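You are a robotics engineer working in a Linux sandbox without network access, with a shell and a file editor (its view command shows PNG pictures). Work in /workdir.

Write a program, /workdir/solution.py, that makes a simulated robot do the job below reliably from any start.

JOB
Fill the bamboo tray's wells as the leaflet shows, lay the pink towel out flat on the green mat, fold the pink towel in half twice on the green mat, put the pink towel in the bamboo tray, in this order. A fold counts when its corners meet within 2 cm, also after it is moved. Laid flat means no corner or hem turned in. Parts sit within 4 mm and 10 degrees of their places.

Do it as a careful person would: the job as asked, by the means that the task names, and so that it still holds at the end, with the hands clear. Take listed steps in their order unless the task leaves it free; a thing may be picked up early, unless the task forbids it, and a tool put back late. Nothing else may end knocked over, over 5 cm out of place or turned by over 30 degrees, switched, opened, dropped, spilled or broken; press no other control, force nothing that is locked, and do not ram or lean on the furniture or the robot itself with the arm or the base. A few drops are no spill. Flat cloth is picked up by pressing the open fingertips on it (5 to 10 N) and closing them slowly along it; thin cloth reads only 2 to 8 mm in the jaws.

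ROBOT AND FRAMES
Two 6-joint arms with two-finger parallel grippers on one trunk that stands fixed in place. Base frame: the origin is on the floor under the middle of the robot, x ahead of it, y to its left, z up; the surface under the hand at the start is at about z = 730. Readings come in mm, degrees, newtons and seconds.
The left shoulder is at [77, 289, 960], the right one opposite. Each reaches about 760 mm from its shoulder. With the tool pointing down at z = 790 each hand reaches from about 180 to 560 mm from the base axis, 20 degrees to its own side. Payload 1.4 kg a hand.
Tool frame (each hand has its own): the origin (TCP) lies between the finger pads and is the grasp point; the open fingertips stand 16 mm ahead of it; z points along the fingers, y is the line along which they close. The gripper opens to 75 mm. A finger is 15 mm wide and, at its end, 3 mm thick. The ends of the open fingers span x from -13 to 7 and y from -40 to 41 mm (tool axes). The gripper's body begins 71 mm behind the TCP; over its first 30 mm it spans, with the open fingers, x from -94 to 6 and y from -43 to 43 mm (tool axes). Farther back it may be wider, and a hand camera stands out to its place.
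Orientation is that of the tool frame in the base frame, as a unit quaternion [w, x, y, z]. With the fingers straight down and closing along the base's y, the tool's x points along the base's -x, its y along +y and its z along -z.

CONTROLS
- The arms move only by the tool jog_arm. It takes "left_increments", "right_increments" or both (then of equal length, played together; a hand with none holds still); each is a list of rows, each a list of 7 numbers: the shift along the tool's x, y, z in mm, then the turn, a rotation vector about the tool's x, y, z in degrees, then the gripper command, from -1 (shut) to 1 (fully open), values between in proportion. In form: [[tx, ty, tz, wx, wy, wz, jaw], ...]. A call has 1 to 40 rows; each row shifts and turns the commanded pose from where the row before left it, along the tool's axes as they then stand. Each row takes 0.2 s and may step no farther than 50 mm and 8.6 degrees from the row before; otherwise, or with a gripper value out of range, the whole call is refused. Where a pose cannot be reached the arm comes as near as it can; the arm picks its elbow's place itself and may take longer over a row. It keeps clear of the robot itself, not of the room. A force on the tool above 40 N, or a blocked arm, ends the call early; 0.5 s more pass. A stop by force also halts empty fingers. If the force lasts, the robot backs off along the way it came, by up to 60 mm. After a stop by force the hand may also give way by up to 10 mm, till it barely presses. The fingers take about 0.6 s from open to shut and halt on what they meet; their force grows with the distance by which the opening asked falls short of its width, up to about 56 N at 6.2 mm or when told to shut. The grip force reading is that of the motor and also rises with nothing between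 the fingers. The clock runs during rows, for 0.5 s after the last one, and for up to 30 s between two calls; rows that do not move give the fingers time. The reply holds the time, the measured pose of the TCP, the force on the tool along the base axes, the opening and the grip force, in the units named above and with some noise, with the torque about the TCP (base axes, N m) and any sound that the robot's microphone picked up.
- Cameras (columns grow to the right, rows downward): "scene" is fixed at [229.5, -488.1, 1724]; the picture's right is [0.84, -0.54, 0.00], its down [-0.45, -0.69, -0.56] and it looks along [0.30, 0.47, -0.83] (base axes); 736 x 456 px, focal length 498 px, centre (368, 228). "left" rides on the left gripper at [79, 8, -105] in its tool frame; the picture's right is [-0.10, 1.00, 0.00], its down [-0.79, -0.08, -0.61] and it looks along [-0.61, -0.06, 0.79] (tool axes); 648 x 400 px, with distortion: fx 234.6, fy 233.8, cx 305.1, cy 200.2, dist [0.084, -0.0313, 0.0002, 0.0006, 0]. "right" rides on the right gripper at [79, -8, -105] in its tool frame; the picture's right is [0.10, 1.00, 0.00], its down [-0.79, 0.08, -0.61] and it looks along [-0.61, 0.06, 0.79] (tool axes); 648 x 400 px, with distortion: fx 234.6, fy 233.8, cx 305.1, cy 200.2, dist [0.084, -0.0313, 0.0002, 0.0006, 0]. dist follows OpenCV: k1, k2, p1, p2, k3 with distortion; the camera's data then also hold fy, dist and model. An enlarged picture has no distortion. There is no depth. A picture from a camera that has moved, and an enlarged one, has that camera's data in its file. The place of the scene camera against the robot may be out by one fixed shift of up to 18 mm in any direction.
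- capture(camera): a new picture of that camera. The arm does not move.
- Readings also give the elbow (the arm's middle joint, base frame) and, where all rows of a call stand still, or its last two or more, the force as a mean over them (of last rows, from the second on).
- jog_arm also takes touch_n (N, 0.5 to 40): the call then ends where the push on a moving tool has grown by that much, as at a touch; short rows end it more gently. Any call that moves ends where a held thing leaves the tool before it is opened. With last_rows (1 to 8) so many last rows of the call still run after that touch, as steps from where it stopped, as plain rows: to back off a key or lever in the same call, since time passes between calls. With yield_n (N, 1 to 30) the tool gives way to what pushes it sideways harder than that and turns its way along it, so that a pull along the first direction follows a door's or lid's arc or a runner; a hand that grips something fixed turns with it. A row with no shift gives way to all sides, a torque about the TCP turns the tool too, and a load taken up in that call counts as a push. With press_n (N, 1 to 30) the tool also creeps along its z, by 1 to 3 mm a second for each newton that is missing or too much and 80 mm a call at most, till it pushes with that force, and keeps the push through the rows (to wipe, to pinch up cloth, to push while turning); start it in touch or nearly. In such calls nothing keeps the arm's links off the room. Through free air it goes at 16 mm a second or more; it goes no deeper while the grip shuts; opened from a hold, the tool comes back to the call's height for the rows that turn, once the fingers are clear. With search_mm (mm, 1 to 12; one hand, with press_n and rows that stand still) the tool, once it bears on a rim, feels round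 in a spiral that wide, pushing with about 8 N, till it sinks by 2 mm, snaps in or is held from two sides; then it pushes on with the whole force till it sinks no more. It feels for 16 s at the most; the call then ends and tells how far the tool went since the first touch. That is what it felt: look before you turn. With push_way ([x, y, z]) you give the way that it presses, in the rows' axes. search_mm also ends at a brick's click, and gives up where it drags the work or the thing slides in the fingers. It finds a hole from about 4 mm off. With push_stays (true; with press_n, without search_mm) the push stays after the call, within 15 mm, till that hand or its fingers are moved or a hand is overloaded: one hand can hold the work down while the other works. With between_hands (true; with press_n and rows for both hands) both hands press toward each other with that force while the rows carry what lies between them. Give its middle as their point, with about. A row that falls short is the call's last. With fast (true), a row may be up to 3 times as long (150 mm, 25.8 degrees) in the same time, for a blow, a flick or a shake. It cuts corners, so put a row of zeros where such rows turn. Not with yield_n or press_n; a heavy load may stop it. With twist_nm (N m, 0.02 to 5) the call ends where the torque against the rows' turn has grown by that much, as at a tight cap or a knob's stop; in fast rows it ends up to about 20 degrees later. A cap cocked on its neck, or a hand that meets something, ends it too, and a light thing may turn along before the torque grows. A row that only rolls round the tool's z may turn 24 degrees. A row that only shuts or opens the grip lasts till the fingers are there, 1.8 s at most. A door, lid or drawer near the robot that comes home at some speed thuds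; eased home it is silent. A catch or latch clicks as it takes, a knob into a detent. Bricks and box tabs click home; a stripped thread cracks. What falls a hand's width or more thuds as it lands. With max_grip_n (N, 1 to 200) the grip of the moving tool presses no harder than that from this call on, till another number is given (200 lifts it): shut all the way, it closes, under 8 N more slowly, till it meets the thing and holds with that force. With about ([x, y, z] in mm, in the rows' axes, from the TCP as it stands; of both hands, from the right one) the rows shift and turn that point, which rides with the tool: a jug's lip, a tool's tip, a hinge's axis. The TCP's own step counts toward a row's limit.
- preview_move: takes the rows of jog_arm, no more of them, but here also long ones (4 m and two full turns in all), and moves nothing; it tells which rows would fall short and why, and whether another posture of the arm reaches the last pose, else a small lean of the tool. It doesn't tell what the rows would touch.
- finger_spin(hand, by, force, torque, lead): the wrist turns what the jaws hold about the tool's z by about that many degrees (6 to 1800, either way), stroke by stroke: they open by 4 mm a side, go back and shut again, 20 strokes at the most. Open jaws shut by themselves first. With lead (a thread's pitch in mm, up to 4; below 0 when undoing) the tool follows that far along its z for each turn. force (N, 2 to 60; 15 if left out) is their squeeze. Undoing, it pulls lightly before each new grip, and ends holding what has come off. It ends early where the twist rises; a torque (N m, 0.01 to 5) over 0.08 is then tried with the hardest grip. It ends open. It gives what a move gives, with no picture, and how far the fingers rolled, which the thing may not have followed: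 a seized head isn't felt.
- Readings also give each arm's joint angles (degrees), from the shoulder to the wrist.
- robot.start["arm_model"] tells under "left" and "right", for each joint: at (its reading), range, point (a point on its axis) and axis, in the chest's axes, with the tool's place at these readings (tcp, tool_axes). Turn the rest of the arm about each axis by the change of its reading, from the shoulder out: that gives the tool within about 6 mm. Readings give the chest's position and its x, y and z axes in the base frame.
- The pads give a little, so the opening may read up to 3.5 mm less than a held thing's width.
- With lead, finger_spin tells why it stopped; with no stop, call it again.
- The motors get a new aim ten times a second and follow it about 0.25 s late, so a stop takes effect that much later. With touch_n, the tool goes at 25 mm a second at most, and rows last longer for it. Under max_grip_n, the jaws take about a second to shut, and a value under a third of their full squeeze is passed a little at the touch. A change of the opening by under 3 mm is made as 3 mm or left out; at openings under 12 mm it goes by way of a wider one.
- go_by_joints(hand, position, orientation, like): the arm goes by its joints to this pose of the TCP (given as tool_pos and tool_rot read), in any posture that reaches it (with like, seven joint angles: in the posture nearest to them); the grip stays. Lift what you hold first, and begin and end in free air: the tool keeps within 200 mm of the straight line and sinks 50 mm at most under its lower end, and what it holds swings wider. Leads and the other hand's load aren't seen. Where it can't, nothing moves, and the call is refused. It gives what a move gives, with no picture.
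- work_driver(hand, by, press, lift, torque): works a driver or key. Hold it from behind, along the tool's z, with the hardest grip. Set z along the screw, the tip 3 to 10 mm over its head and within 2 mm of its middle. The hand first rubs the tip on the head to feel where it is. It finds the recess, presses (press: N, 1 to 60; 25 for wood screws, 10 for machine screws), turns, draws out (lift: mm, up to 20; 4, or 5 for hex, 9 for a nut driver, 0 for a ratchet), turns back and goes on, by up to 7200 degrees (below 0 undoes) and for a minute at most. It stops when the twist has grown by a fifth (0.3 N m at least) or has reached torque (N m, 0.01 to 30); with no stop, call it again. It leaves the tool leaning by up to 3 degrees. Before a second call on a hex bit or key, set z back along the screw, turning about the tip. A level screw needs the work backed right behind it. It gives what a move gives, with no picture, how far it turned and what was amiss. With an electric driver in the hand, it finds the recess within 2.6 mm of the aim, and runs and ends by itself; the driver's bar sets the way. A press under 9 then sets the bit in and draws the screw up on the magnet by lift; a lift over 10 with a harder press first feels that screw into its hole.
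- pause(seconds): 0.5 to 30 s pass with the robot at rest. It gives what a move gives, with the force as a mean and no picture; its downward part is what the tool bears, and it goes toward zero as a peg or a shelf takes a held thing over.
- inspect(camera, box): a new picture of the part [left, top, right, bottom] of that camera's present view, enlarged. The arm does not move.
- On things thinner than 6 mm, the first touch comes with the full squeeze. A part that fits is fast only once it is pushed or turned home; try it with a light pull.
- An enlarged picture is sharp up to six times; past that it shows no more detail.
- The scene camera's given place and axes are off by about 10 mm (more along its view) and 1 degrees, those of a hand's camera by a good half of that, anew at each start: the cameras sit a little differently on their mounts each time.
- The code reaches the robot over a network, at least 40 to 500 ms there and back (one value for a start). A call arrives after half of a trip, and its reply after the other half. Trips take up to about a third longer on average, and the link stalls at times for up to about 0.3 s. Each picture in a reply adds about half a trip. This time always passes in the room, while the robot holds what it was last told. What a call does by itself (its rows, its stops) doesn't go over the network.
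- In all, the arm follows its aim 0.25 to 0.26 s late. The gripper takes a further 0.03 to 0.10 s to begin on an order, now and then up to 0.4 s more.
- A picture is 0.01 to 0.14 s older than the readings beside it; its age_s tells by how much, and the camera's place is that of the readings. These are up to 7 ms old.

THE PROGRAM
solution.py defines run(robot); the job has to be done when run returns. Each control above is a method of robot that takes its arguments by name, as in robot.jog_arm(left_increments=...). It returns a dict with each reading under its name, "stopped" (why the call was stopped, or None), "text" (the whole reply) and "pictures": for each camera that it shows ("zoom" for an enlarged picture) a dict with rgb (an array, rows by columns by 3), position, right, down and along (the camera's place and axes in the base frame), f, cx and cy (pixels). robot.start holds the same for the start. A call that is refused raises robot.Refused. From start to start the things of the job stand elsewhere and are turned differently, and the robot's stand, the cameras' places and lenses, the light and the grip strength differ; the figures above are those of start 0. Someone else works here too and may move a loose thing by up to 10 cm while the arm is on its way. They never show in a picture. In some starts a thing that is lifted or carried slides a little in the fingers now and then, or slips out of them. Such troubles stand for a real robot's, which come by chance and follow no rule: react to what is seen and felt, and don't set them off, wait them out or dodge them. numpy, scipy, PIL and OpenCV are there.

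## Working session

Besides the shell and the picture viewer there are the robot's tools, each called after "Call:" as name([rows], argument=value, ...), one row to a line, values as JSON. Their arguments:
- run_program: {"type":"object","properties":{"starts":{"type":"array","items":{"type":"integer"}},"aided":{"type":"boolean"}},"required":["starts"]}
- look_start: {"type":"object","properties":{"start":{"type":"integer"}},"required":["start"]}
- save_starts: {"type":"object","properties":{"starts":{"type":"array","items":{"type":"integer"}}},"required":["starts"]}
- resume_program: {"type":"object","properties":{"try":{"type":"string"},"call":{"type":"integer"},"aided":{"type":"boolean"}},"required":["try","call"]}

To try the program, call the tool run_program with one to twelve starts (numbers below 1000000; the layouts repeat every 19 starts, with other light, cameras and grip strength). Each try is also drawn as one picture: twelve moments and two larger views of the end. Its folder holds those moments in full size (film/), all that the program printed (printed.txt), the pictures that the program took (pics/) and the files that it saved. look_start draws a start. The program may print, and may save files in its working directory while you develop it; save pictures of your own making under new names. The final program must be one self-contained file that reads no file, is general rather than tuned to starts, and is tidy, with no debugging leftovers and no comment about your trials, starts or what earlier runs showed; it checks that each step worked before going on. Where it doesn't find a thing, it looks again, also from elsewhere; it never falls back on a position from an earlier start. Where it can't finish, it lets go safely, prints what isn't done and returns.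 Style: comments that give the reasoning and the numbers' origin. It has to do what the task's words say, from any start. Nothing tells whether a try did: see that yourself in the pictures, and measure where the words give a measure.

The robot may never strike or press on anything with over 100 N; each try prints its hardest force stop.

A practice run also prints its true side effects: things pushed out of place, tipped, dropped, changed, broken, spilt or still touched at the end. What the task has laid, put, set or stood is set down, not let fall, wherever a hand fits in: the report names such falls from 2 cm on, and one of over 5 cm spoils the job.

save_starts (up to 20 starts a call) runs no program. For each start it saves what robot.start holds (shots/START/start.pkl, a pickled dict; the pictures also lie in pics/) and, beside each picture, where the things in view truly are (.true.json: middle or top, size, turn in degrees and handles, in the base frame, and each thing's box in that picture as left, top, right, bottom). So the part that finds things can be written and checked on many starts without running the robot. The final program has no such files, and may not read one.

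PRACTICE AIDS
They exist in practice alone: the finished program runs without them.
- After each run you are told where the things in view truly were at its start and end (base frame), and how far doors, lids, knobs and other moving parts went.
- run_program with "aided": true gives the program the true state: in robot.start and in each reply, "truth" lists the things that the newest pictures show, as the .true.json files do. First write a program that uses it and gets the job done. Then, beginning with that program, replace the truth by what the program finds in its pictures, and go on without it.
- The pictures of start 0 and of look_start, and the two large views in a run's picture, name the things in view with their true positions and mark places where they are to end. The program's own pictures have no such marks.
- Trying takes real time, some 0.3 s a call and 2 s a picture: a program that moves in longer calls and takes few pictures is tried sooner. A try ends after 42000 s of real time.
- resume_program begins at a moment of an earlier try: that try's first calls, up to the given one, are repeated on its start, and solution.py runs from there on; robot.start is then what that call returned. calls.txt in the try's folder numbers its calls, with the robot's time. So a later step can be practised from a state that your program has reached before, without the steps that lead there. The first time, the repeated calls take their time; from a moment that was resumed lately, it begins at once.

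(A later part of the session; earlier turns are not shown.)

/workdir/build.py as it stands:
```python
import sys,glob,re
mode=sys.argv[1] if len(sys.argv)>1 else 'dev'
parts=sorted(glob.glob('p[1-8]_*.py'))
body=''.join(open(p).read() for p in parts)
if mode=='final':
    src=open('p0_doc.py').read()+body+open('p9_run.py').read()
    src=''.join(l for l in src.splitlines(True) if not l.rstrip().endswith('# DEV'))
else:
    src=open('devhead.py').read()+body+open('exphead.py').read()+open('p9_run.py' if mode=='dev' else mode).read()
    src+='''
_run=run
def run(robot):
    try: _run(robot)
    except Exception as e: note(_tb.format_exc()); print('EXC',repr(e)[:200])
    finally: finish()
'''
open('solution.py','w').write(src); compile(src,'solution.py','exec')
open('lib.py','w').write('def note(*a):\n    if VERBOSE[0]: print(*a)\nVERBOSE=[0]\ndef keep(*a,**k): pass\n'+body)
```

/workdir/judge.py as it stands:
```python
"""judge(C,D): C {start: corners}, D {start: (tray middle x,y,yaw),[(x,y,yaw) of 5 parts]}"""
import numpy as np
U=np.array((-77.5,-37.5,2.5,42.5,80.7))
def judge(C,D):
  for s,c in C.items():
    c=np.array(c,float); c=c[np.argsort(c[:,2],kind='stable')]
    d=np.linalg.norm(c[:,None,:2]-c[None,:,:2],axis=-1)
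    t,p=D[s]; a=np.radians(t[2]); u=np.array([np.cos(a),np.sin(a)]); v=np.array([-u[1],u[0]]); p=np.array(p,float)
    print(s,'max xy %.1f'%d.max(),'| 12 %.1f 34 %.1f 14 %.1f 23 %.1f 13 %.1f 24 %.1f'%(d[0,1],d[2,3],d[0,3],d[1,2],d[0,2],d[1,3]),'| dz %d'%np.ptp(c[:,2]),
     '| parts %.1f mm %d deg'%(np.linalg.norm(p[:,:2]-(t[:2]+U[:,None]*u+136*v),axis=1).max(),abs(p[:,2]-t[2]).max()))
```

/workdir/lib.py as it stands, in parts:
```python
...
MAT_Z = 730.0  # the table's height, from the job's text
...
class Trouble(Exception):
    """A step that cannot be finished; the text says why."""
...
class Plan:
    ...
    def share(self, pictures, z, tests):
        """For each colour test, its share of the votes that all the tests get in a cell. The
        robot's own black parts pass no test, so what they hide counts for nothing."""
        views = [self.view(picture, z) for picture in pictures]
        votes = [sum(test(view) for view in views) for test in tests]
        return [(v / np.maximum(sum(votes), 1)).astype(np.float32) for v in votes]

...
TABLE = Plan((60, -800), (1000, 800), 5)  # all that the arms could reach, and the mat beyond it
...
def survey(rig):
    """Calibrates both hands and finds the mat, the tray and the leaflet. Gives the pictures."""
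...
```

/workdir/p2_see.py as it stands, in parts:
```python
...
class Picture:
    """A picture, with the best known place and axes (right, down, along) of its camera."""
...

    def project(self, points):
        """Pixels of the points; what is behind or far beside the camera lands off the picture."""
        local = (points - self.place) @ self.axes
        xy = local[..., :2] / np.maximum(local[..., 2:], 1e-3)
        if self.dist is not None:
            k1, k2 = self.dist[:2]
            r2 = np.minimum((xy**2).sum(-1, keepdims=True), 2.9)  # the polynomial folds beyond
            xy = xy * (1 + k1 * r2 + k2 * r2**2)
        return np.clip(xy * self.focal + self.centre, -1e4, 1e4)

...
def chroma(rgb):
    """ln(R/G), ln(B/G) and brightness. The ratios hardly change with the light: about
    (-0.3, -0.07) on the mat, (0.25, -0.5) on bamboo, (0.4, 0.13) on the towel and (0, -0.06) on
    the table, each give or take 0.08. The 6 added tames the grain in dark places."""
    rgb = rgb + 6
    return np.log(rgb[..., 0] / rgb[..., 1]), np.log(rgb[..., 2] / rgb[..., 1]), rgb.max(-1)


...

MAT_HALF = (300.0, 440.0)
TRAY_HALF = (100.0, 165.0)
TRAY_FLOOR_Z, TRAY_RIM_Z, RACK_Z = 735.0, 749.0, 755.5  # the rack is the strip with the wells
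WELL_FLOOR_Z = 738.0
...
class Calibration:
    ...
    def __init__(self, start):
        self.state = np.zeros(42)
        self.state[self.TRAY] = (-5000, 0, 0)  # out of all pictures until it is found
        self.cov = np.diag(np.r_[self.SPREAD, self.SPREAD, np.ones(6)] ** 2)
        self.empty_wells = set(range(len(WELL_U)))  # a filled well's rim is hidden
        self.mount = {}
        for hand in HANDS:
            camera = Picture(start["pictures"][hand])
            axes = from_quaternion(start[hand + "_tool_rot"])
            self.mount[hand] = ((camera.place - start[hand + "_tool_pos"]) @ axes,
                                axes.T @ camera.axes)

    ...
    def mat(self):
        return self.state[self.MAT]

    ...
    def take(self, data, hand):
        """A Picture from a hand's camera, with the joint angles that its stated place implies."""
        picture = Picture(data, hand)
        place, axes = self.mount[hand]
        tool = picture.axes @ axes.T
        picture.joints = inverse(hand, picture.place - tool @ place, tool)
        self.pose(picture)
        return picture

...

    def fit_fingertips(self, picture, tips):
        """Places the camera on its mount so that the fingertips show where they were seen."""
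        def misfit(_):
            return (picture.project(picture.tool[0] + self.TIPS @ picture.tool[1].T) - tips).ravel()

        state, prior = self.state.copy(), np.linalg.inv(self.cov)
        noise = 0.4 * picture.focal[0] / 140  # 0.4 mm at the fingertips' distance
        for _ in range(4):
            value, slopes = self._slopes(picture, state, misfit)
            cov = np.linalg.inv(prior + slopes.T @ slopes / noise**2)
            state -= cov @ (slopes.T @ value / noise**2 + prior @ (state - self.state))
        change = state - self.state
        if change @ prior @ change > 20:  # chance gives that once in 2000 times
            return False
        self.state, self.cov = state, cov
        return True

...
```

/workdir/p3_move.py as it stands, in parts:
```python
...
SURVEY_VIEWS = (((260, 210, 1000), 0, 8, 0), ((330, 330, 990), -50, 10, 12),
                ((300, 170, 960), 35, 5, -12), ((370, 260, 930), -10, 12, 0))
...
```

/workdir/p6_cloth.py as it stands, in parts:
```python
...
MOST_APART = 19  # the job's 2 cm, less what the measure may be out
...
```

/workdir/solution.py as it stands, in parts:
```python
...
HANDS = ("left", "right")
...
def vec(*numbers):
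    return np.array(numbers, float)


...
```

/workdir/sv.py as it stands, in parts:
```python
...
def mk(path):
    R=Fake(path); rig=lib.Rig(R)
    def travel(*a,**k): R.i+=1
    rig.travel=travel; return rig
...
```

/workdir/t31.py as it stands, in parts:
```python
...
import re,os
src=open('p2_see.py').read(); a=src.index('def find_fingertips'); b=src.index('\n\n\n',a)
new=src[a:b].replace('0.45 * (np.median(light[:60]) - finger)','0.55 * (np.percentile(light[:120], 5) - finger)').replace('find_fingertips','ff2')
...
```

```bash
cd /workdir && sed -n 400,760p p6_cloth.py
```

```text
        The tip should go a long way, and straight away from the heap. False if none is in reach."""
        rig, middle, options = self.rig, cloth.outline.mean(0), []
        # Where the mat lies far off, the tip goes nearer its edge, to keep the heap's far end in reach.
        inset = np.clip(170 - from_base(work, middle)[0], min(40, 340 - work[0]), 120)
        for tip, (hand, side) in itertools.product(cloth.tips(), (("right", -1), ("left", -1), ("left", 1))):
            goal = tow_goal(rig, hand, tip.point, work, side, inset)
            cost = (3 * (tip.blunt + tip.angle) + 10 * (tip.point[0] + self._doubt(tip))
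                    + max(0, 340 - length(goal - tip.point))**2 / 300 + 25 * (hand == "left")
                    + 25 * (side > 0) - 70 * unit(goal - tip.point) @ unit(tip.point - middle))
            if not near_other(hand, tip.point):
                options += [(cost + plan.cost / 2, tip, plan, goal)
                            for plan in (plan_tip(rig, hand, tip, outward) for outward in (False, True))]
        cost, tip, plan, goal = min(options, key=lambda option: option[0], default=[math.inf] * 4)
        if cost == math.inf:
            return False
        note("TOW", plan.hand, plan.point, goal, bearing(-plan.axes[:, 0]))  # DEV
        rig.travel({other(plan.hand): rest_pose(other(plan.hand))})
        if pinch_tip(rig, cloth, tip, plan, (40, 56)) and raise_cloth(rig, [plan.hand], 40):
            self.towed = True
            tow(rig, plan.hand, goal, work)
        else:
            self.missed.append(tip.point)
        return True

    def _fetch(self, cloth, work):
        """Where no corner can be got at, as in the tray, the towel is taken by any point that is
        at least 15 mm inside its outline."""
        rig, middle, outline = self.rig, cloth.outline.mean(0), np.float32(cloth.outline[:, :2])
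        points = [middle] + [middle + part * (edge - middle)
                             for edge in cloth.outline[::30] for part in (0.4, 0.8)]
        plan = min((plan_pinch(rig, hand, point, bearing(point - ARM_BASE[hand]), 60)
                    for point in points for hand in HANDS if not near_other(hand, point)
                    and cv2.pointPolygonTest(outline, point[:2].tolist(), True) > 15),
                   key=lambda plan: plan.cost + self._doubt(plan), default=None)
        if plan is None or plan.cost == math.inf:
            raise Trouble("no hand can reach the towel")
        note("FETCH", plan.hand, plan.point)  # DEV
        rig.travel({other(plan.hand): rest_pose(other(plan.hand))})
        if any(pinch(rig, cloth, plan._replace(point=plan.point + 3 * LAYER * Z), opening, 9, 200)
               for opening in (38, 54, 74)):
            lay_anew(rig, plan.hand, middle, work)
        else:
            self.missed.append(plan.point)


# ---------------------------------------------------------------------------------------------
# Folding it and putting it away
# ---------------------------------------------------------------------------------------------

# The second fold leaves the outer layer 17 mm short of the inner one at the end that it turns over.
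# So that the two pairs of corners share that, the first fold sets its top layer about 4 mm to the
# left: the jaws close askew by this many degrees, and so join the halves that far apart.
SKEW = 6


def fold_along(rig, cloth, sheet, work):
    """The first fold. Each hand pinches the middle of a short hem; lifted, the halves hang side by
    side, and they are laid down away from the robot. False if the hands cannot reach the hems."""
    def middle(picture, point):
        """An error here counts twice in the fold, so the hem is measured again from close by."""
        ends = [hem_seen(picture, rig.calibration.mat, point, side * sheet.across, 8) for side in (1, -1)]
        note("HEM", [end and (end[0] - point) @ sheet.across for end in ends])  # DEV
        whole = all(ends) and abs(length(ends[0][0] - ends[1][0]) - TOWEL_SHORT) < 16
        return (ends[0][0] + ends[1][0]) / 2 if whole else point, 0

    # A hand turns from the skewed heading only if it cannot reach otherwise.
    plans = [min((plan_pinch(rig, hand, end - 14 * SIDE[hand] * sheet.along,
                             bearing(-SIDE[hand] * sheet.along) + SKEW, leeway)
                  for leeway in (0, 10, 20)), key=lambda plan: plan.cost == math.inf)
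             for hand, end in zip(HANDS, sheet.corners.mean(1)[::-1])]
    if max(plan.cost for plan in plans) == math.inf:
        return False
    rig.travel({"right": rest_pose("right")})
    if all(pinch(rig, cloth, plan, 50, 8, 260, middle) for plan in plans):
        span = length((tip_of(rig, "left") - tip_of(rig, "right"))[:2])

        def way(*stages):
            return {hand: [(to_base(work, (u, SIDE[hand] * span / 2, MAT_Z + z)),
                            leaning(attitude(work[2] - 90 * SIDE[hand]), -toward(work[2]), lean))
                           for u, z, lean in stages] for hand in HANDS}

        # The hems graze the mat at first, so that they trail instead of curling under. The top
        # layer is on the inside of the bend at the jaws and gains 9 mm there; leaning lessens that.
        if (raise_cloth(rig, HANDS, 40) and raise_cloth(rig, HANDS, 160)
                and bring(rig, way((-22, 153, 30)), 110, rest=3)
                and dev_hang(rig)  # DEV
                and bring(rig, way((-7, 132, 30), (64, 102, 30), (106, 61, 30), (132, 37, 30),
                                   (150, 17, 32)), 110, rest=1)):
            dev_f1(rig, "down")  # DEV
            let_go(rig, HANDS, 40)
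    return True


# The pinch for the second fold: its distance from the strip's end and from its open side, and the
# opening. Within 30 mm of the end, the ridge would run across the whole strip and part the layers;
# from 40 mm on, the flap beyond the jaws would be too heavy to unroll when it is let go. A narrower
# bite could leave the lower layer behind.
FLAP_INSET, FLAP_SIDE, FLAP_OPENING = 34, 60, 54
# The upper half is laid this far short of the lower one, both ways: carrying sets the lowest layer
# back a little, and a corner that sticks out can be measured whereas a covered one cannot.
SHORT = 2


def fold_across(rig, cloth, strip):
    """The second fold. The left hand pinches a ridge across both layers at the strip's right end
    and turns that end over onto the left one. False if it cannot reach."""
    def inside(corner, hem, inset):
        return corner + FLAP_SIDE * hem + inset * np.cross(Z, hem)

    def aim(picture, point):
        corner, hem = corner_seen(picture, mat, strip.corners[0, 0] + point - plan.point,
                                  -strip.along, hems[0])
        note("AIM", (inside(corner, hem, FLAP_INSET) - point) @ np.stack([strip.along, strip.across]).T, wrap(bearing(hem) - bearing(hems[0])))  # DEV
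        return inside(corner, hem, FLAP_INSET), wrap(bearing(hem) - bearing(hems[0]))

    # The strip is a little bowed, so each end is reckoned from its own hem.
    mat, hems = rig.calibration.mat, unit(strip.corners[:, 1] - strip.corners[:, 0])
    plan = plan_pinch(rig, "left", inside(strip.corners[0, 0], hems[0], FLAP_INSET), bearing(hems[0]))
    if plan.cost == math.inf:
        return False
    rig.travel({"right": rest_pose("right")})
    if not pinch(rig, cloth, plan, FLAP_OPENING, 10, 200, aim):
        return True
    start, axes = at_height(tip_of(rig, "left"), MAT_Z), rig.pose("left")[1]

    def way(corner, hem, *stages):
        """Let go, the ridge and the flap beyond it unroll: by 60 mm if 369 mm of the strip lie between
        the jaws and its left end, and by the more, the less there is. The farther the hand leans
        over, the less the two layers part; 55 degrees is all that the gripper's body allows."""
        spare = np.clip(369 - (corner - start) @ strip.along, -12, 15)
        goal = inside(corner, hem, -60 - SHORT - 0.7 * spare) + (SHORT - 0.25 * spare) * hem
        note("SPARE", spare)  # DEV
        return [(start + part * (goal - start) + z * Z,
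                 leaning(attitude(bearing(heading), pitch), np.cross(heading, Z), lean))
                for part, z, pitch, lean in stages for heading in [(1 - part) * -axes[:, 0] + part * hem]]

    # Two layers read 6 mm or more in the jaws, and one 4 mm; then the end is put back.
    if not (bring(rig, {"left": [(start + 12 * strip.along + 35 * Z, axes)]}, 70) and rig.width["left"] > 5):
        note("BACK", rig.width["left"])  # DEV
        carry(rig, {"left": [(start - 5 * strip.along + 15 * Z, axes)]}, 90)
        return True
    # The pinch drags the strip by 10 to 25 mm, so its left end is measured again half way, with the
    # camera tipped back toward it. Once the flap lies on the strip, a pull would move the whole packet.
    corner = strip.corners[1, 0] + start - plan.point - 15 * strip.along
    if bring(rig, {"left": way(corner, hems[1], (0.2, 88, 0, 0), (0.58, 108, -12, 0))}, 100, rest=2):
        guess = corner  # DEV
        corner, hem = corner_seen(rig.look("left"), mat, corner, strip.along, hems[1])
        dev_end(rig, strip, guess, corner, wrap(bearing(hem) - bearing(hems[1])))  # DEV
        if bring(rig, {"left": way(corner, hem, (0.5, 112, 0, 48), (0.75, 82, 0, 55), (0.9, 52, 0, 55),
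                                   (0.99, 36, 0, 55))}, 100, rest=1):
            dev_look(rig, "low", strip.along)  # DEV
            if bring(rig, {"left": way(corner, hem, (1, 23, 0, 55))}, 40, rest=1):
                let_go(rig, ["left"])
                dev_look(rig, "unrolled", strip.along)  # DEV
    return True


def unfold(rig, cloth, packet, work):
    """Undoes both folds as far as one hand can, be the packet on the mat or in the tray. It takes
    the top layer alone by its hem, lifts it till the towel hangs, and lays it down leftward. That
    leaves a long hem on top. False if neither hand can."""
    # Both fingertips bear on the top layer even if it is 2 cm short.
    point = packet.corners[1, 0] + 70 * packet.across - 40 * packet.along
    plan = min((plan_pinch(rig, hand, point, bearing(packet.across) + half, 20)
                for hand in HANDS for half in (0, 180) if not near_other(hand, point)),
               key=lambda plan: plan.cost + 25 * (plan.hand == "right") + 25 * (
                   plan.cost < math.inf and plan.axes[:, 0] @ packet.across > 0))
    if plan.cost == math.inf:
        return False
    hand = plan.hand
    rig.travel({other(hand): rest_pose(other(hand))})
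    for opening in (30, 35, 28, 42):
        if (pinch(rig, cloth, plan._replace(point=at_height(point, cloth.z)), opening, 7, 200)
                and rig.width[hand] < 5.5):
            break
        release(rig)
    else:
        return False
    note("UNDO w", rig.width[hand], hand)  # DEV
    lay_anew(rig, hand, packet.corners[0].mean(0), work)
    return True


# The packet is pinched this far off its middle, toward the side with the four corners; any farther
# from the jaws, the lowest of them would droop and be turned under when it is laid down.
OFF_MIDDLE = 13
# Taut, it reaches 155 mm from its crease to the fingertips. It is laid down with some slack, since
# dragging it on the tray's floor would roll the lowest layer back by 3 mm for every centimetre.
PAID_OUT = 141


def plan_packet(rig, hems, along):
    """The packet is taken by its four hems, which keeps its corners together; by its crease it
    would fan open. One fingertip bears on top of it and the other, by a lean of 12 degrees, on the
    mat 5 mm before the hems. The hand faces the corners, which keeps the top one in sight of the
    others. Gives the pinch, and the headings of the packet, hems first, as it lies and as it is to
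    lie in the tray; they count on from each other the way the wrist can turn."""
    point, tray, options = hems - 32 * along + OFF_MIDDLE * np.cross(Z, along), rig.calibration.tray, []
    for end in (90, -90):
        plans, headings = [], []
        for at, angle in ((point, bearing(along)), (to_base(tray, (0, -26, 0)), tray[2] + end)):
            plans.append(plan_pinch(rig, "right", at, angle + 90, lean=-12 * toward(angle)))
            radial = bearing(at - ARM_BASE["right"])
            headings.append(radial + wrap(angle + 90 - radial) - 90)
        # The crease, which is let down first, had better hang at the end away from the parts.
        options.append((plans[0].cost + min(plans[1].cost, 60) / 2 + 20 * (end < 0), plans[0], *headings))
    return min(options, key=lambda option: option[0])[1:]


def slide_packet(rig, packet, work):
    """The left hand presses its open fingertips on the packet and slides it within the right hand's
    reach, turning it till its hems face that arm. Cloth clings to cloth more than to the mat, so the
    layers move as one, except that the top one gives way toward the crease. So the packet never
    goes crease first: it goes sideways from the table's edge, turns, and only then goes right."""
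    turned = wrap(-120 - bearing(packet.along))
    for y in range(130, 300, 15):
        way = vec(work[0] + 150, y, MAT_Z) - packet.middle
        stages = [(packet.middle + way * (ramp(part, 0, 0.4), ramp(part, 0.4, 1), 0), part * turned)
                  for part in np.linspace(0, 1, 6)]
        if tray_gap(rig, np.vstack([circle(place, 130, 16)[:, 0] for place, _ in stages])) > 5:
            break

    def poses(heading, z):
        return [tip_pose(place + z * Z, attitude(heading + angle)) for place, angle in stages]

    heading = max(range(-180, 180, 15), key=lambda h: min(rig.room("left", *pose) for pose in poses(h, 15)))
    rig.travel({"left": poses(heading, HOVER)[0], "right": rest_pose("right")}, {"left": FULL_OPENING})
    rig.move({"left": poses(heading, 4 * LAYER + 10)[:1]}, 120)
    press_down(rig, "left", 3, [FULL_OPENING] * 8)
    note("SLIDE", stages[-1], heading, tip_of(rig, "left"))  # DEV
    rig.move({"left": poses(heading, tip_of(rig, "left")[2] - MAT_Z)[1:]}, 130, press_n=3)
    note("SLID", tip_of(rig, "left"), rig.reply["left_ft_force"])  # DEV
    rig.shift({"left": 90 * Z}, 120)
    return stages[-1][0], turn(Z * turned) @ packet.along, True


def carry_packet(rig, cloth, packet, plan, first, last):
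    """Lifts the packet till it hangs clear of the parts, and lays it into the tray crease first."""
    def stage(crease, heading, ahead, z, lean=12):
        """Hanging, the packet swings its crease under the jaws and a little beyond."""
        aside = OFF_MIDDLE * (1.3 * ahead / PAID_OUT - 0.3)
        return (at_height(crease + ahead * toward(heading) + aside * toward(heading + 90), MAT_Z + z),
                leaning(attitude(heading + 90), -toward(heading), lean))

    # Four layers in a ridge read 12 to 16 mm, and settle to 10.3 or more as they hang. With less,
    # the lowest is not held, and ends up hidden some centimetres short of the others.
    rig.travel({"left": rest_pose("left")})
    dev_quad("before", packet.along)  # DEV
    if not pinch(rig, cloth, plan, 74, 8, 200):
        return packet.middle, packet.along, True
    if rig.width["right"] < 11.4 or not raise_cloth(rig, ["right"], 35):
        return packet.middle, packet.along, False
    # The middle of the tray's floor is at v = -26. The packet's middle ends 96 mm from where it is let down.
    goal = to_base(rig.calibration.tray, (0, -26, MAT_Z))
    start, end = packet.corners[0].mean(0), goal - 96 * toward(last)
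    way = [stage(start, first, 140, 90), stage(start, first, 90, 155), stage(start, first, 50, 215)]
    way += [stage(start + part * (end - start), first + part * (last - first), 50 * (1 - part), 240)
            for part in (0.2, 0.4, 0.6, 0.8, 1)]
    # The crease meets the floor on the second stage, and the rest is paid out from there.
    laying = (10, 175), (40, 140, -18), (85, 105, -18), (123, 60, -18), (PAID_OUT, 27)
    if not (bring(rig, {"right": way}, 130, rest=3)
            and bring(rig, {"right": [stage(end, last, *place) for place in laying]}, 100, rest=1)):
        return goal, toward(last), False
    whole = rig.width["right"] > 10.1
    note("W", rig.width["right"])  # DEV
    let_go(rig, ["right"], 54)
    dev_look(rig, "free", toward(last), "right")  # DEV
    return goal, toward(last), whole


def in_tray(rig, cloth):
    u, v, _ = from_base(rig.calibration.tray, cloth.outline).T
    note("INTRAY", u.min(), u.max(), v.min(), v.max())  # DEV
    return max(abs(u).max() - TRAY_HALF[0], -v.min() - TRAY_HALF[1], v.max() - RACK_FROM_V - 10) < 20


def put_away(rig, cloth, packet, work):
    """Takes the packet into the tray, or else within reach of the hand that can. Gives where its
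    middle is then, the way from its crease to its hems, and whether its layers have stayed together."""
    plan, *headings = plan_packet(rig, packet.corners[1].mean(0), packet.along)
    note("PUT", plan.cost, *headings)  # DEV
    if plan.cost > 20:
        return slide_packet(rig, packet, work)
    return carry_packet(rig, cloth, packet, plan, *headings)


MOST_APART = 19  # the job's 2 cm, less what the measure may be out
# Going round both folds sets the top corner back by 8 mm at least. Where less shows, it covers others.
LEAST_APART = 7.5
MOST_MOVES = 130  # enough to begin anew a dozen times
MOST_MOVES = 24  # DEV


def is_neat(rig, cloth, sheet, folds):
    """A closer check of a towel on the mat whose outline is about right for so many folds."""
    if folds == 0:  # a pleat shortens it and kinks a hem, even where all four corners lie out
        return (sheet.lengths.min() > 395 and sheet.lengths.mean() > 406 and sheet.widths.min() > 264
                and sheet.waviness < 7.5)
    if folds == 1:
        return all(corners_apart(rig, sheet, MAT_Z, 0, 2, end) < MOST_APART - 3 for end in (0, 1))
    # Upper layers that overhang hide the lower corners, but they make the packet longer than its 215 mm.
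    return (sheet.lengths[0] < 222 and not shows_flap(cloth, sheet)
            and corners_apart(rig, sheet, MAT_Z, LEAST_APART) < MOST_APART)


def fold_towel(rig, expected):
    """Lays the towel out, folds it twice and puts it in the tray; gives how far apart its corners
    are there. It is looked at after every move, and its outline tells whether to go on, to try that
    move again, or to undo the folds and begin anew."""
    # Bounds of the long and the short sides and of a corner's gap after each step. A fold that is
    # 2 cm off makes the outline 1 cm larger. The loose ones tell a poor fold from a heap.
    shapes = (((390, 430), (258, 290), 13), ((385, 430), (122, 158), 18), ((185, 240), (122, 175), 30))
    loose_packet = (160, 270), (100, 200), 50
    done, folds, way = 0, 0, Y  # steps that have worked; folds made, well or poorly
    spreader = Spreader(rig)
    for hand in HANDS:  # with a force set, the jaws squeeze a soft ridge instead of halting on it
        rig.grip({hand: FULL_OPENING}, max_grip_n=50)
    for moves_left in range(MOST_MOVES, 0, -1):
        cloth = see_towel(rig, expected, 2**folds)
        sheet, work = Sheet(cloth, way), work_frame(rig)
        dev_sheet(rig, done, cloth, sheet)  # DEV
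        hurry = moves_left < 10  # starting anew takes up to ten moves
        hurry = hurry and MOST_MOVES > 40  # DEV
        if done == 3:
            view_tray(rig)
        if done == 3 and tray_gap(rig, [sheet.middle]) == 0:
            apart = corners_apart(rig, sheet, TRAY_FLOOR_Z, LEAST_APART)
            print(f"In the tray, the corners are {apart:.0f} mm apart." if apart < math.inf
                  else "In the tray, not all corners can be seen.")
            if in_tray(rig, cloth) and (apart < MOST_APART or hurry):
                return apart
            done = 0
        elif done < 3 and sheet.measures(*shapes[done]) and (hurry or is_neat(rig, cloth, sheet, done)):
            if done == 0: note("FLAT")  # DEV
            print(("The towel lies flat.", "It is folded once.", "It is folded twice.")[done])
            done, spreader = done + 1, Spreader(rig)
        elif done and not sheet.measures(*shapes[done - 1]):
            done = 0
        expected, way = footprint(work), Y
        try:
            if done == 3:
                middle, way, whole = put_away(rig, cloth, sheet, work)
                done, expected = 3 if whole or hurry else 0, circle(middle, 130, 12)[:, 0]
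            elif done == 2 and fold_across(rig, cloth, sheet):
                folds, expected = 2, circle(sheet.middle + 100 * sheet.along, 130, 12)[:, 0]
            elif done == 1 and fold_along(rig, cloth, sheet, work):
                folds, expected = 1, expected[:28] + 25 * toward(work[2])
            elif folds and sheet.measures(*loose_packet) and unfold(rig, cloth, sheet, work):
                done, folds, expected = 0, 1, expected[:28]
            else:
                spreader.move(cloth, work, folds == 1)
                done = folds = 0
        except Trouble as trouble:
            print(f"A move was broken off ({trouble}); the next look shows what has come of it.")
            note("TROUBLE", trouble)  # DEV
        release(rig)
    raise Trouble("the towel does not come to lie as it should")
```

```bash
cd /workdir && for r in 112 113 115; do for d in runs/${r}_start*; do echo "$d: flat $(grep -c 'lies flat' $d/printed.txt) once $(grep -c 'folded once' $d/printed.txt) twice $(grep -c 'folded twice' $d/printed.txt) tray: $(grep 'In the tray' $d/printed.txt | sed 's/In the tray, the corners are //; s/ mm apart.//; s/In the tray, not all.*/X/' | tr '\n' ' ') t=$(tail -1 $d/calls.txt | cut -d' ' -f2)"; done; done; python3 ends115.py | cut -c1-200; python3 ends113.py | cut -c1-200; grep -n "def corners_apart" -B45 -A60 p5_towel.py
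```

```text
runs/112_start189: flat 1 once 1 twice 1 tray: 17  t=628.3
runs/112_start190: flat 10 once 10 twice 6 tray: 19 21 20 19  t=5121.7
runs/112_start191: flat 1 once 1 twice 1 tray: 15  t=575.1
runs/112_start192: flat 2 once 2 twice 1 tray: 8  t=1527.3
runs/112_start193: flat 3 once 3 twice 1 tray: 14  t=1288.2
runs/112_start194: flat 1 once 1 twice 1 tray: 12  t=529.8
runs/112_start195: flat 2 once 2 twice 1 tray: 15  t=2486.9
runs/112_start196: flat 4 once 4 twice 2 tray: 13  t=1511.8
runs/112_start197: flat 2 once 2 twice 1 tray: 18  t=970.8
runs/112_start198: flat 2 once 2 twice 1 tray: 15  t=2380.8
runs/112_start199: flat 1 once 1 twice 1 tray: 9  t=635.4
runs/112_start200: flat 1 once 1 twice 1 tray: 17  t=543.3
runs/113_start201: flat 2 once 2 twice 1 tray: 15  t=1004.8
runs/113_start202: flat 1 once 1 twice 1 tray: 13  t=586.7
runs/113_start203: flat 2 once 2 twice 1 tray: 11  t=969.8
runs/113_start204: flat 1 once 1 twice 1 tray: 11  t=626.0
runs/113_start205: flat 2 once 2 twice 1 tray: 8  t=922.8
runs/113_start206: flat 2 once 2 twice 1 tray: 16  t=1002.9
runs/113_start207: flat 3 once 3 twice 1 tray: 11  t=1579.8
runs/113_start208: flat 2 once 2 twice 2 tray: 39 14  t=1095.0
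runs/113_start209: flat 3 once 3 twice 2 tray: 21 15  t=1599.1
runs/113_start210: flat 1 once 1 twice 1 tray: 13  t=902.7
runs/113_start211: flat 1 once 1 twice 1 tray: 13  t=546.1
runs/113_start212: flat 1 once 1 twice 1 tray: 16  t=565.1
runs/115_start213: flat 1 once 1 twice 1 tray: 8  t=625.4
runs/115_start214: flat 2 once 2 twice 1 tray: 17  t=1111.5
runs/115_start215: flat 4 once 4 twice 4 tray: X 13  t=2413.1
runs/115_start216: flat 2 once 2 twice 1 tray: 9  t=862.5
runs/115_start217: flat 2 once 2 twice 1 tray: 14  t=769.2
runs/115_start218: flat 0 once 0 twice 0 tray:  t=37.7
runs/115_start219: flat 2 once 2 twice 2 tray: 19 19  t=1627.4
runs/115_start220: flat 2 once 2 twice 1 tray: 15  t=903.5
runs/115_start221: flat 3 once 3 twice 2 tray: 15  t=2234.4
runs/115_start222: flat 2 once 2 twice 1 tray: 14  t=1504.5
runs/115_start223: flat 6 once 6 twice 2 tray: 21 15  t=4892.8
runs/115_start224: flat 7 once 7 twice 2 tray: 24 15  t=3440.8
213 max xy 8.1 | 12 7.0 34 6.7 14 8.1 23 1.0 13 7.1 24 7.6 | dz 17 | parts 0.9 mm 0 deg
214 max xy 15.8 | 12 8.2 34 15.8 14 14.1 23 8.6 13 15.8 24 15.6 | dz 22 | parts 1.1 mm 1 deg
215 max xy 12.2 | 12 8.9 34 7.2 14 3.6 23 5.0 13 4.1 24 12.2 | dz 18 | parts 2.1 mm 3 deg
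216 max xy 12.7 | 12 9.4 34 7.8 14 5.0 23 4.1 13 12.7 24 5.1 | dz 18 | parts 2.5 mm 2 deg
217 max xy 15.0 | 12 10.8 34 8.5 14 15.0 23 8.2 13 14.4 24 14.9 | dz 16 | parts 1.9 mm 2 deg
219 max xy 20.1 | 12 7.2 34 20.1 14 13.9 23 5.0 13 12.0 24 16.0 | dz 18 | parts 1.1 mm 0 deg
220 max xy 17.8 | 12 13.3 34 13.3 14 17.8 23 4.1 13 17.1 24 14.0 | dz 35 | parts 1.1 mm 4 deg
221 max xy 15.8 | 12 12.8 34 14.3 14 15.8 23 9.4 13 15.0 24 5.1 | dz 17 | parts 2.4 mm 2 deg
222 max xy 18.9 | 12 18.9 34 14.3 14 13.5 23 14.6 13 12.6 24 7.0 | dz 19 | parts 1.2 mm 0 deg
223 max xy 16.0 | 12 12.2 34 14.3 14 3.6 23 9.2 13 16.0 24 12.8 | dz 19 | parts 1.8 mm 3 deg
224 max xy 13.4 | 12 7.6 34 9.2 14 5.8 23 5.0 13 3.6 24 13.4 | dz 23 | parts 1.1 mm 0 deg
201 max xy 16.4 | L1-L2 10.6 L3-L4 15.1 L1-L4 8.2 L2-L3 6.3 L1-L3 16.4 | 3D max 20.7 | parts 1.1 mm 2 deg
202 max xy 14.6 | L1-L2 12.4 L3-L4 13.0 L1-L4 4.2 L2-L3 2.2 L1-L3 14.6 | 3D max 22.7 | parts 2.0 mm 1 deg
203 max xy 15.3 | L1-L2 12.2 L3-L4 4.2 L1-L4 12.0 L2-L3 10.6 L1-L3 15.3 | 3D max 20.8 | parts 1.2 mm 4 deg
204 max xy 16.8 | L1-L2 7.6 L3-L4 10.4 L1-L4 6.3 L2-L3 9.2 L1-L3 16.8 | 3D max 21.8 | parts 0.5 mm 3 deg
205 max xy 12.1 | L1-L2 7.6 L3-L4 9.4 L1-L4 6.7 L2-L3 8.2 L1-L3 12.1 | 3D max 18.3 | parts 1.1 mm 0 deg
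206 max xy 20.2 | L1-L2 15.5 L3-L4 17.1 L1-L4 16.2 L2-L3 7.3 L1-L3 20.2 | 3D max 25.7 | parts 1.1 mm 1 deg
207 max xy 10.8 | L1-L2 8.1 L3-L4 10.8 L1-L4 5.7 L2-L3 7.0 L1-L3 10.0 | 3D max 19.8 | parts 1.8 mm 0 deg
208 max xy 21.1 | L1-L2 11.2 L3-L4 14.0 L1-L4 7.3 L2-L3 10.0 L1-L3 21.1 | 3D max 22.2 | parts 1.1 mm 1 deg
209 max xy 15.8 | L1-L2 15.8 L3-L4 13.0 L1-L4 2.8 L2-L3 2.0 L1-L3 13.9 | 3D max 19.7 | parts 1.1 mm 1 deg
210 max xy 18.8 | L1-L2 9.2 L3-L4 12.2 L1-L4 7.8 L2-L3 11.0 L1-L3 18.8 | 3D max 20.0 | parts 1.2 mm 0 deg
211 max xy 14.0 | L1-L2 3.2 L3-L4 14.0 L1-L4 6.1 L2-L3 11.2 L1-L3 8.1 | 3D max 19.9 | parts 1.1 mm 0 deg
212 max xy 17.1 | L1-L2 8.6 L3-L4 17.1 L1-L4 3.6 L2-L3 8.0 L1-L3 15.8 | 3D max 21.1 | parts 1.2 mm 0 deg
212-    """The step in log brightness from row to row where one layer ends on another. A shadow's edge
213-    is as steep blurred as it is unblurred, and so drops out of the difference."""
214-    light = np.log(rgb[..., 1] + 10)  # glare leaves green unsaturated the longest
215-    return np.subtract(*(ndimage.gaussian_filter(light, (blur, 3), (1, 0)) for blur in (1.2, 3)))
216-
217-
218-def shows_flap(cloth, sheet):
219-    """Whether an edge runs across a quarter of the packet's top, as that of an end does which lies
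220-    turned back. Such an edge steps by 0.025 a millimetre or more, and the weave by 0.01."""
221-    along, across = np.mgrid[-60:sheet.lengths.mean() / 2 - 28, -50:50][..., None]
222-    points = at_height(sheet.middle, MAT_Z + 4 * LAYER) + along * sheet.along + across * sheet.across
223-    for picture in cloth.pictures:
224-        rgb = picture.colours(points)
225-        seen = ndimage.binary_erosion((rgb.max(-1) > 1) & ~behind_beam(points, picture.place),
226-                                      iterations=12, border_value=1)
227-        if np.percentile(abs(sharp_steps(rgb) * seen).max(0), 75) > 0.017:
228-            return True
229-    return False
230-
231-
232-def find_top_corner(picture, points, cell):
233-    """The corner of a folded towel's top layer, among a grid of points whose rows and columns run out
234-    toward its two hemmed sides. It is the innermost point from which a sharp edge runs back along
235-    both for 16 mm. None if there is none."""
236-    rgb = picture.colours(points)
237-    cloth = (shows_towel(cv2.GaussianBlur(rgb, (0, 0), 1))
238-             & ndimage.binary_erosion(rgb.max(-1) > 1, iterations=8, border_value=1))
239-    if not cloth.any():
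240-        return None
241-    arms, back = [], np.arange(round(16 / cell))
242-    for step, inside in ((sharp_steps(rgb), cloth), (sharp_steps(rgb.swapaxes(0, 1)), cloth.T)):
243-        # A point votes fully where its step is three standard deviations of the weave's mottle.
244-        votes = np.clip(step / (4.5 * np.median(abs(step[inside])) + 1e-6), -1, 1) * np.roll(inside, 4, 0)
245-        lines = np.zeros((17, 2 * len(back) + 1, 2 * len(back) + 1))
246-        for line, slope in zip(lines, np.linspace(-0.3, 0.3, len(lines))):
247-            line[len(back) + np.int32(np.round(slope * back)), len(back) - back] = 1 / len(back)
248-        arms.append(np.max([abs(cv2.filter2D(votes, -1, line, borderType=cv2.BORDER_CONSTANT))
249-                            for line in lines], 0))
250-    found = np.minimum(arms[0], arms[1].T) > 0.8
251-    if not found.any():
252-        return None
253-    innermost = points[found][np.argmin(np.add(*np.nonzero(found)))]
254-    return points[found][length(points[found] - innermost) < 4.5].mean(0)
255-
256-
257:def corners_apart(rig, sheet, floor, least, layers=4, end=1):
258-    """How far apart the corners are at this end of the folded towel, to about 1.5 mm. The top
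259-    layer's corner is found by its edges; the others are where the outline comes to a point. Seen
260-    from a little outside, the hems stand out. Less than `least` is taken for a corner not seen."""
261-    along = sheet.along if end else -sheet.along
262-    outward = unit(along - sheet.across)
263-    middle = at_height(sheet.corners[end, 0] - 8 * outward, floor + layers * LAYER)
264-    out, aside = np.mgrid[-56:28:0.4, -56:28:0.4]
265-    points = middle + out[..., None] * along - aside[..., None] * sheet.across
266-    for away, up in ((30, 220), (50, 190), (0, 250), (75, 215)):
267-        whole = look_from(rig, middle + away * outward + up * Z, middle - 10 * outward)
268-        if whole is None:
269-            continue
270-        picture = rig.close_up(whole, points[::len(points) - 1, ::len(points) - 1].reshape(4, 3), 3)
271-        _KEPT[-1].update(tag="zT" if layers == 4 else "zS", along=along, across=sheet.across, floor=floor, corner=middle)  # DEV
272-        top = find_top_corner(picture, points, 0.4)
273-        if top is None:
274-            continue
275-        # The layers that stick out lie about half as high.
276-        beside, beyond = np.mgrid[-34:34:0.4, -25:50:0.25]
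277-        rays = (top - layers / 2 * LAYER * Z + beside[..., None] * np.cross(outward, Z)
278-                + beyond[..., None] * outward)
279-        cloth = ndimage.binary_opening(shows_towel(cv2.GaussianBlur(picture.colours(rays), (0, 0), 1.5)),
280-                                       np.ones((3, 3)))
281-        labels = ndimage.label(cloth)[0]
282-        ends = ((labels == labels[len(labels) // 2, 40]) * np.arange(labels.shape[1])).max(1)
283-        tips = signal.find_peaks(0.25 * ends, prominence=1)[0]
284-        corners = np.vstack([top, rays[tips, ends[tips]]])[:, :2]
285-        apart = length(corners[:, None] - corners).max()
286-        note("GAP" if layers == 4 else "SGAP", apart, "true", dev_true_gap(), away, whole.hand)  # DEV
287-        if apart >= least:
288-            return apart
289-    return math.inf
```

```bash
cd /workdir && cp p2_see.py p2_115.txt && cp p3_move.py p3_115.txt && cp p6_cloth.py p6_115.txt && python3 - <<'E'
def sub(f,a,b):
    s=open(f).read(); assert s.count(a)==1,(f,a,s.count(a)); open(f,'w').write(s.replace(a,b))
sub('p2_see.py','''    def project(self, points):
''','''    def balance(self, gains):
        """Scales the three channels; what was overexposed in all of them stays white."""
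        self.rgb = np.minimum(self.rgb * gains, 255 * gains.min()).astype(np.float32)

    def project(self, points):
''')
sub('p2_see.py','''        self.mount = {}
''','''        self.gains = {hand: np.ones(3) for hand in HANDS}
        self.mount = {}
''')
sub('p2_see.py','''        picture = Picture(data, hand)
''','''        picture = Picture(data, hand)
        picture.balance(self.gains[hand])
''')
sub('p2_see.py','''    def fit_fingertips(self, picture, tips):
''','''    def fit_colours(self, pictures):
        """Rids these pictures of the table, and all later ones, of their cameras' colour casts; with
        a blue one, the grey floor would pass for the mat. The mat fills a fifth of them at least and is
        the greenest thing there. A cast of 0.03 is within what its own shading makes, and is left."""
        for hand in HANDS:
            own = [picture for picture in pictures if picture.hand == hand]
            red, blue, light = chroma(np.vstack([cv2.blur(p.rgb, (8, 8))[4::8, 4::8] for p in own]))
            redness = np.where((light > 50) & (light < 250), red, np.nan)
            green = redness <= np.nanpercentile(redness, 20)
            cast = vec(np.median(red[green]), 0, np.median(blue[green])) - MAT_CHROMA
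            self.gains[hand] = np.exp(np.clip(cast, -0.03, 0.03) - cast)
            for picture in own:
                picture.balance(self.gains[hand])

    def fit_fingertips(self, picture, tips):
''')
sub('p2_see.py','''MAT_HALF = (300.0, 440.0)
''','''MAT_HALF = (300.0, 440.0)
MAT_CHROMA = vec(-0.305, 0, -0.045)  # the logarithm of each channel over green, in neutral light
''')
sub('p2_see.py','(-0.3, -0.07) on the mat','(-0.3, -0.05) on the mat')
sub('p3_move.py','''            continue
        for hand in sorted(uncalibrated):
''','''            continue
        if number == len(SURVEY_VIEWS):
            calibration.fit_colours(pictures)
        for hand in sorted(uncalibrated):
''')
sub('p6_cloth.py','MOST_APART = 19 ','MOST_APART = 18 ')
sub('p6_cloth.py','< MOST_APART - 3 for','< MOST_APART - 2 for')
E
python3 build.py final; cp final_115.txt solution.py; python3 sv.py 116_start218 116_start181 | grep -v "observe 1"; sed -n 60,135p p4_parts.py; grep -n "def fill_wells" -A60 p4_parts.py
```

```text
116_start218
observe 8 [407   0   0] 415 17.1
observe 8 [765   0   0] 778 26.3
observe 8 [440   0   0] 444 19.0
fits [array([535., 230.,  -6.]), array([505.,   5.,   0.]), array([565.,  90.,   0.])] [407, 765, 440]
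observe 8 [772 452  17] 1458 1.2
observe 8 [778 560 484] 1908 1.0
fits [array([ 390., -310.,   90.]), array([ 390., -310.,  -90.])] [17, 484]
OK 3 [493.    7.3  -0.3] [ 382.6 -312.4  -90.2] [ 605. -120.   -2.]
[  -0.3   -0.5    0.7    3.3    0.8   -4.3   -1.8   -2.4    0.9   -0.8   -0.2   -0.3    0.     0.     0.     0.1    0.1   -0.    -0.2    0.1    0.3    4.2    0.    -6.3   -2.6   -6.9    1.8   -0.9
   -0.1   -0.2   -0.     0.     0.    -0.    -0.1   -0.2  493.     7.3   -0.3  382.6 -312.4  -90.2]
116_start181
observe 8 [652   0   0] 670 5.9
observe 8 [658   0   0] 674 5.1
fits [array([435.,  55.,   2.]), array([475.,  50.,   0.])] [652, 658]
observe 8 [666 463  20] 1247 0.5
observe 8 [665 527 561] 1808 1.3
fits [array([ 365., -250.,   90.]), array([ 365., -250.,  -90.])] [20, 561]
OK 3 [461.8  71.3   0.8] [ 356.6 -250.5  -89.1] [590.  90. -14.]
[  -0.1   -0.2   -0.1    0.7   -1.6    1.2    0.2   -1.1   16.9    0.1   -0.3    0.7    0.    -0.    -0.     0.1    0.1    0.1    1.5   -0.4   -0.3   -1.3    1.8    3.3   -5.1    3.9   -2.7    0.2
    0.4   -0.7    0.     0.     0.     0.    -0.2   -0.   461.8   71.3    0.8  356.6 -250.5  -89.1]
def spot_part(calibration, pictures, part, around, radius, missed=()):
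    """Roughly where the part's foot is, within `radius` of a place, and how well that fits, up to
    1: its colour in all of its slices, and not in a ring around the first of them. The leaflet's
    pictures have these colours too, so places outside the tray count less, and so do those at
    which a look from close by has `missed` the part."""
    plan = Plan(around[:2] - radius - 30, around[:2] + radius + 30, 2)
    offsets = np.hypot(*np.mgrid[-12:13, -12:13]) * plan.cell

    def mean_in(shape, layer):
        return cv2.filter2D(np.float32(layer), -1, np.float32(shape / shape.sum()))

    total, views = 0, 0
    for picture in pictures:
        slices = [(plan.view(picture, TRAY_FLOOR_Z + height), offsets <= size)
                  for height, size in part.levels]
        seen = np.min([mean_in(disc, view.max(-1) > 0) for view, disc in slices], 0)
        seen *= length(plan.xy - picture.place[:2]) < 1.3 * (picture.place[2] - MAT_Z)
        score = np.min([mean_in(disc, part.colour(view)) for view, disc in slices], 0)
        if part.colour is is_milky:
            # Glaring wood is milky too, but has no spot that outshines three quarters of what is
            # 12 mm around it. The nail oil's white cap has one, over a yellow body.
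            shine = mean_in(offsets <= 4, np.log(slices[0][0][..., 2] + 6))
            beside = [np.roll(shine, np.int32(6.5 * toward(a)[:2]), (0, 1)) for a in range(0, 360, 45)]
            score *= ramp(shine - np.sort(beside, 0)[5], 0.05, 0.6)
            score -= 3 * mean_in(offsets <= 13, is_yellow(plan.view(picture, TRAY_FLOOR_Z + 16)))
        else:
            if part.square:  # unlike the towel it is clearly purple on top
                score *= ramp(mean_in(slices[0][1], is_purple(slices[0][0])), 0, 0.4)
            score -= mean_in(abs(offsets - 20) < 2, part.colour(slices[0][0]))
        total, views = total + seen * score, views + seen
    u, v, _ = from_base(calibration.mat, plan.points(0)).transpose(2, 0, 1)
    score = (total / (views + 0.2) * in_box(u, v, MAT_HALF[0] - 20, MAT_HALF[1] - 20)
             * (length(plan.xy - around[:2]) <= radius))
    u, v, _ = from_base(calibration.tray, plan.points(0)).transpose(2, 0, 1)
    doubts = 1 - in_box(u, v, *TRAY_HALF) + sum(length(plan.xy - place[:2]) < 45 for place in missed)
    cell = np.unravel_index((score / (1 + doubts)).argmax(), score.shape)
    foot = at_height(plan.xy[cell], 0)
    return at_height(foot, ground_at(calibration.tray, foot)), score[cell]


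def fit_top(picture, part, guess, reach, yaws=(0,)):
    """The middle and turn of a part's top in an enlarged picture, within `reach` of a guess at the
    right height, and its outline's contrast: 0.5 or more for a true top. The outline goes where
    the colour steps across each of its eight pieces and not along them; the root of each step is
    taken so that no single strong edge can win."""
    best = (guess, yaws[0], 0.0)
    for step, span in ((0.8, reach), (0.15, 0.9)):
        plan = Plan(best[0][:2] - span - 24, best[0][:2] + span + 24, step / 2)
        view = plan.view(picture, guess[2])
        view[~picture.holds(picture.project(plan.points(guess[2])))] = np.nan
        view = cv2.GaussianBlur(view, (0, 0), max(0.25 / plan.cell, 1.2))
        view = np.log(view + 25)  # steps count alike in light and in shadow
        shifts = np.arange(-span, span + 0.01, step)
        middles = best[0][:2] + np.stack(np.meshgrid(shifts, shifts), -1).reshape(-1, 1, 2)

        def steps(rim, way):
            cells = [((middles + (rim + side * step * way)[:, :2] - plan.low) / plan.cell)
                     .astype(np.float32) for side in (0.75, -0.75)]
            outer, inner = (cv2.remap(view, c[..., 1], c[..., 0], cv2.INTER_LINEAR) for c in cells)
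            return np.nan_to_num(outer - inner).reshape(-1, 8, 5, 3)

        best = (*best[:2], -1.0)
        radii = np.arange(*(11.7, 12.6) if part.square else (5.6, 8.3), max(step / 2, 0.2))
        for yaw, radius in itertools.product(yaws, radii):
            if part.square:
                out = np.repeat([toward(yaw + 90 * k) for k in range(4)], 10, 0)
                rim = radius * out + np.cross(Z, out) * np.tile(np.linspace(-10, 10, 10), 4)[:, None]
            else:
                out = np.array([toward(angle) for angle in range(0, 360, 9)])
                rim = radius * out
            across, along = length(steps(rim, out).mean(2)), length(steps(rim, np.cross(Z, out)))
            score = np.sqrt(np.maximum(across - along.mean(2), 0)).mean(1)
            if score.max() > best[2]:
                best = (at_height(middles[score.argmax(), 0], guess[2]), yaw, score.max())
        if step > 0.5:
            contrast = best[2]
509:def fill_wells(rig):
510-    seated = set()
511-    for number, part in enumerate(PARTS):
512-        for attempt in range(5):
513-            # In a single view glare may pass for the white base coat, and parts may hide others.
514-            if seat_part(rig, number, find_parts(rig, seated, 1 if number and not attempt else 2)):
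515-                seated.add(number)
516-                break
517-            rig.calibration.empty_wells.add(number)
518-        else:
519-            raise Trouble(f"the {part.name} does not go into its well")
```

```bash
cd /workdir && cat > t117.py <<'E'
from sv import *
import lib
from lib import *
ims=[]
def fm(rig,pictures):
    for ps in (pictures,pictures[0::2],pictures[1::2]):
        mat,pale,wood,pink=TABLE.share(ps,MAT_Z,(is_mat,is_pale,is_wood,is_pink))
        m=np.stack([pink+wood*.6+pale,mat*.7+pale+.4*wood,pale+.6*pink],-1); ims.append((np.clip(m,0,1)*255).astype('uint8'))
    raise Trouble('x')
lib.fit_mat=fm
for p in ('116_start218','116_start181'):
    try: lib.survey(mk(f'runs/{p}/survey.pkl'))
    except Trouble: pass
cv2.imwrite('v/a.png',cv2.resize(np.vstack([np.hstack(ims[:3]),np.hstack(ims[3:])]),None,fx=1.4,fy=1.4)[...,::-1])
E
python3 t117.py
```

```text
(no output)
```

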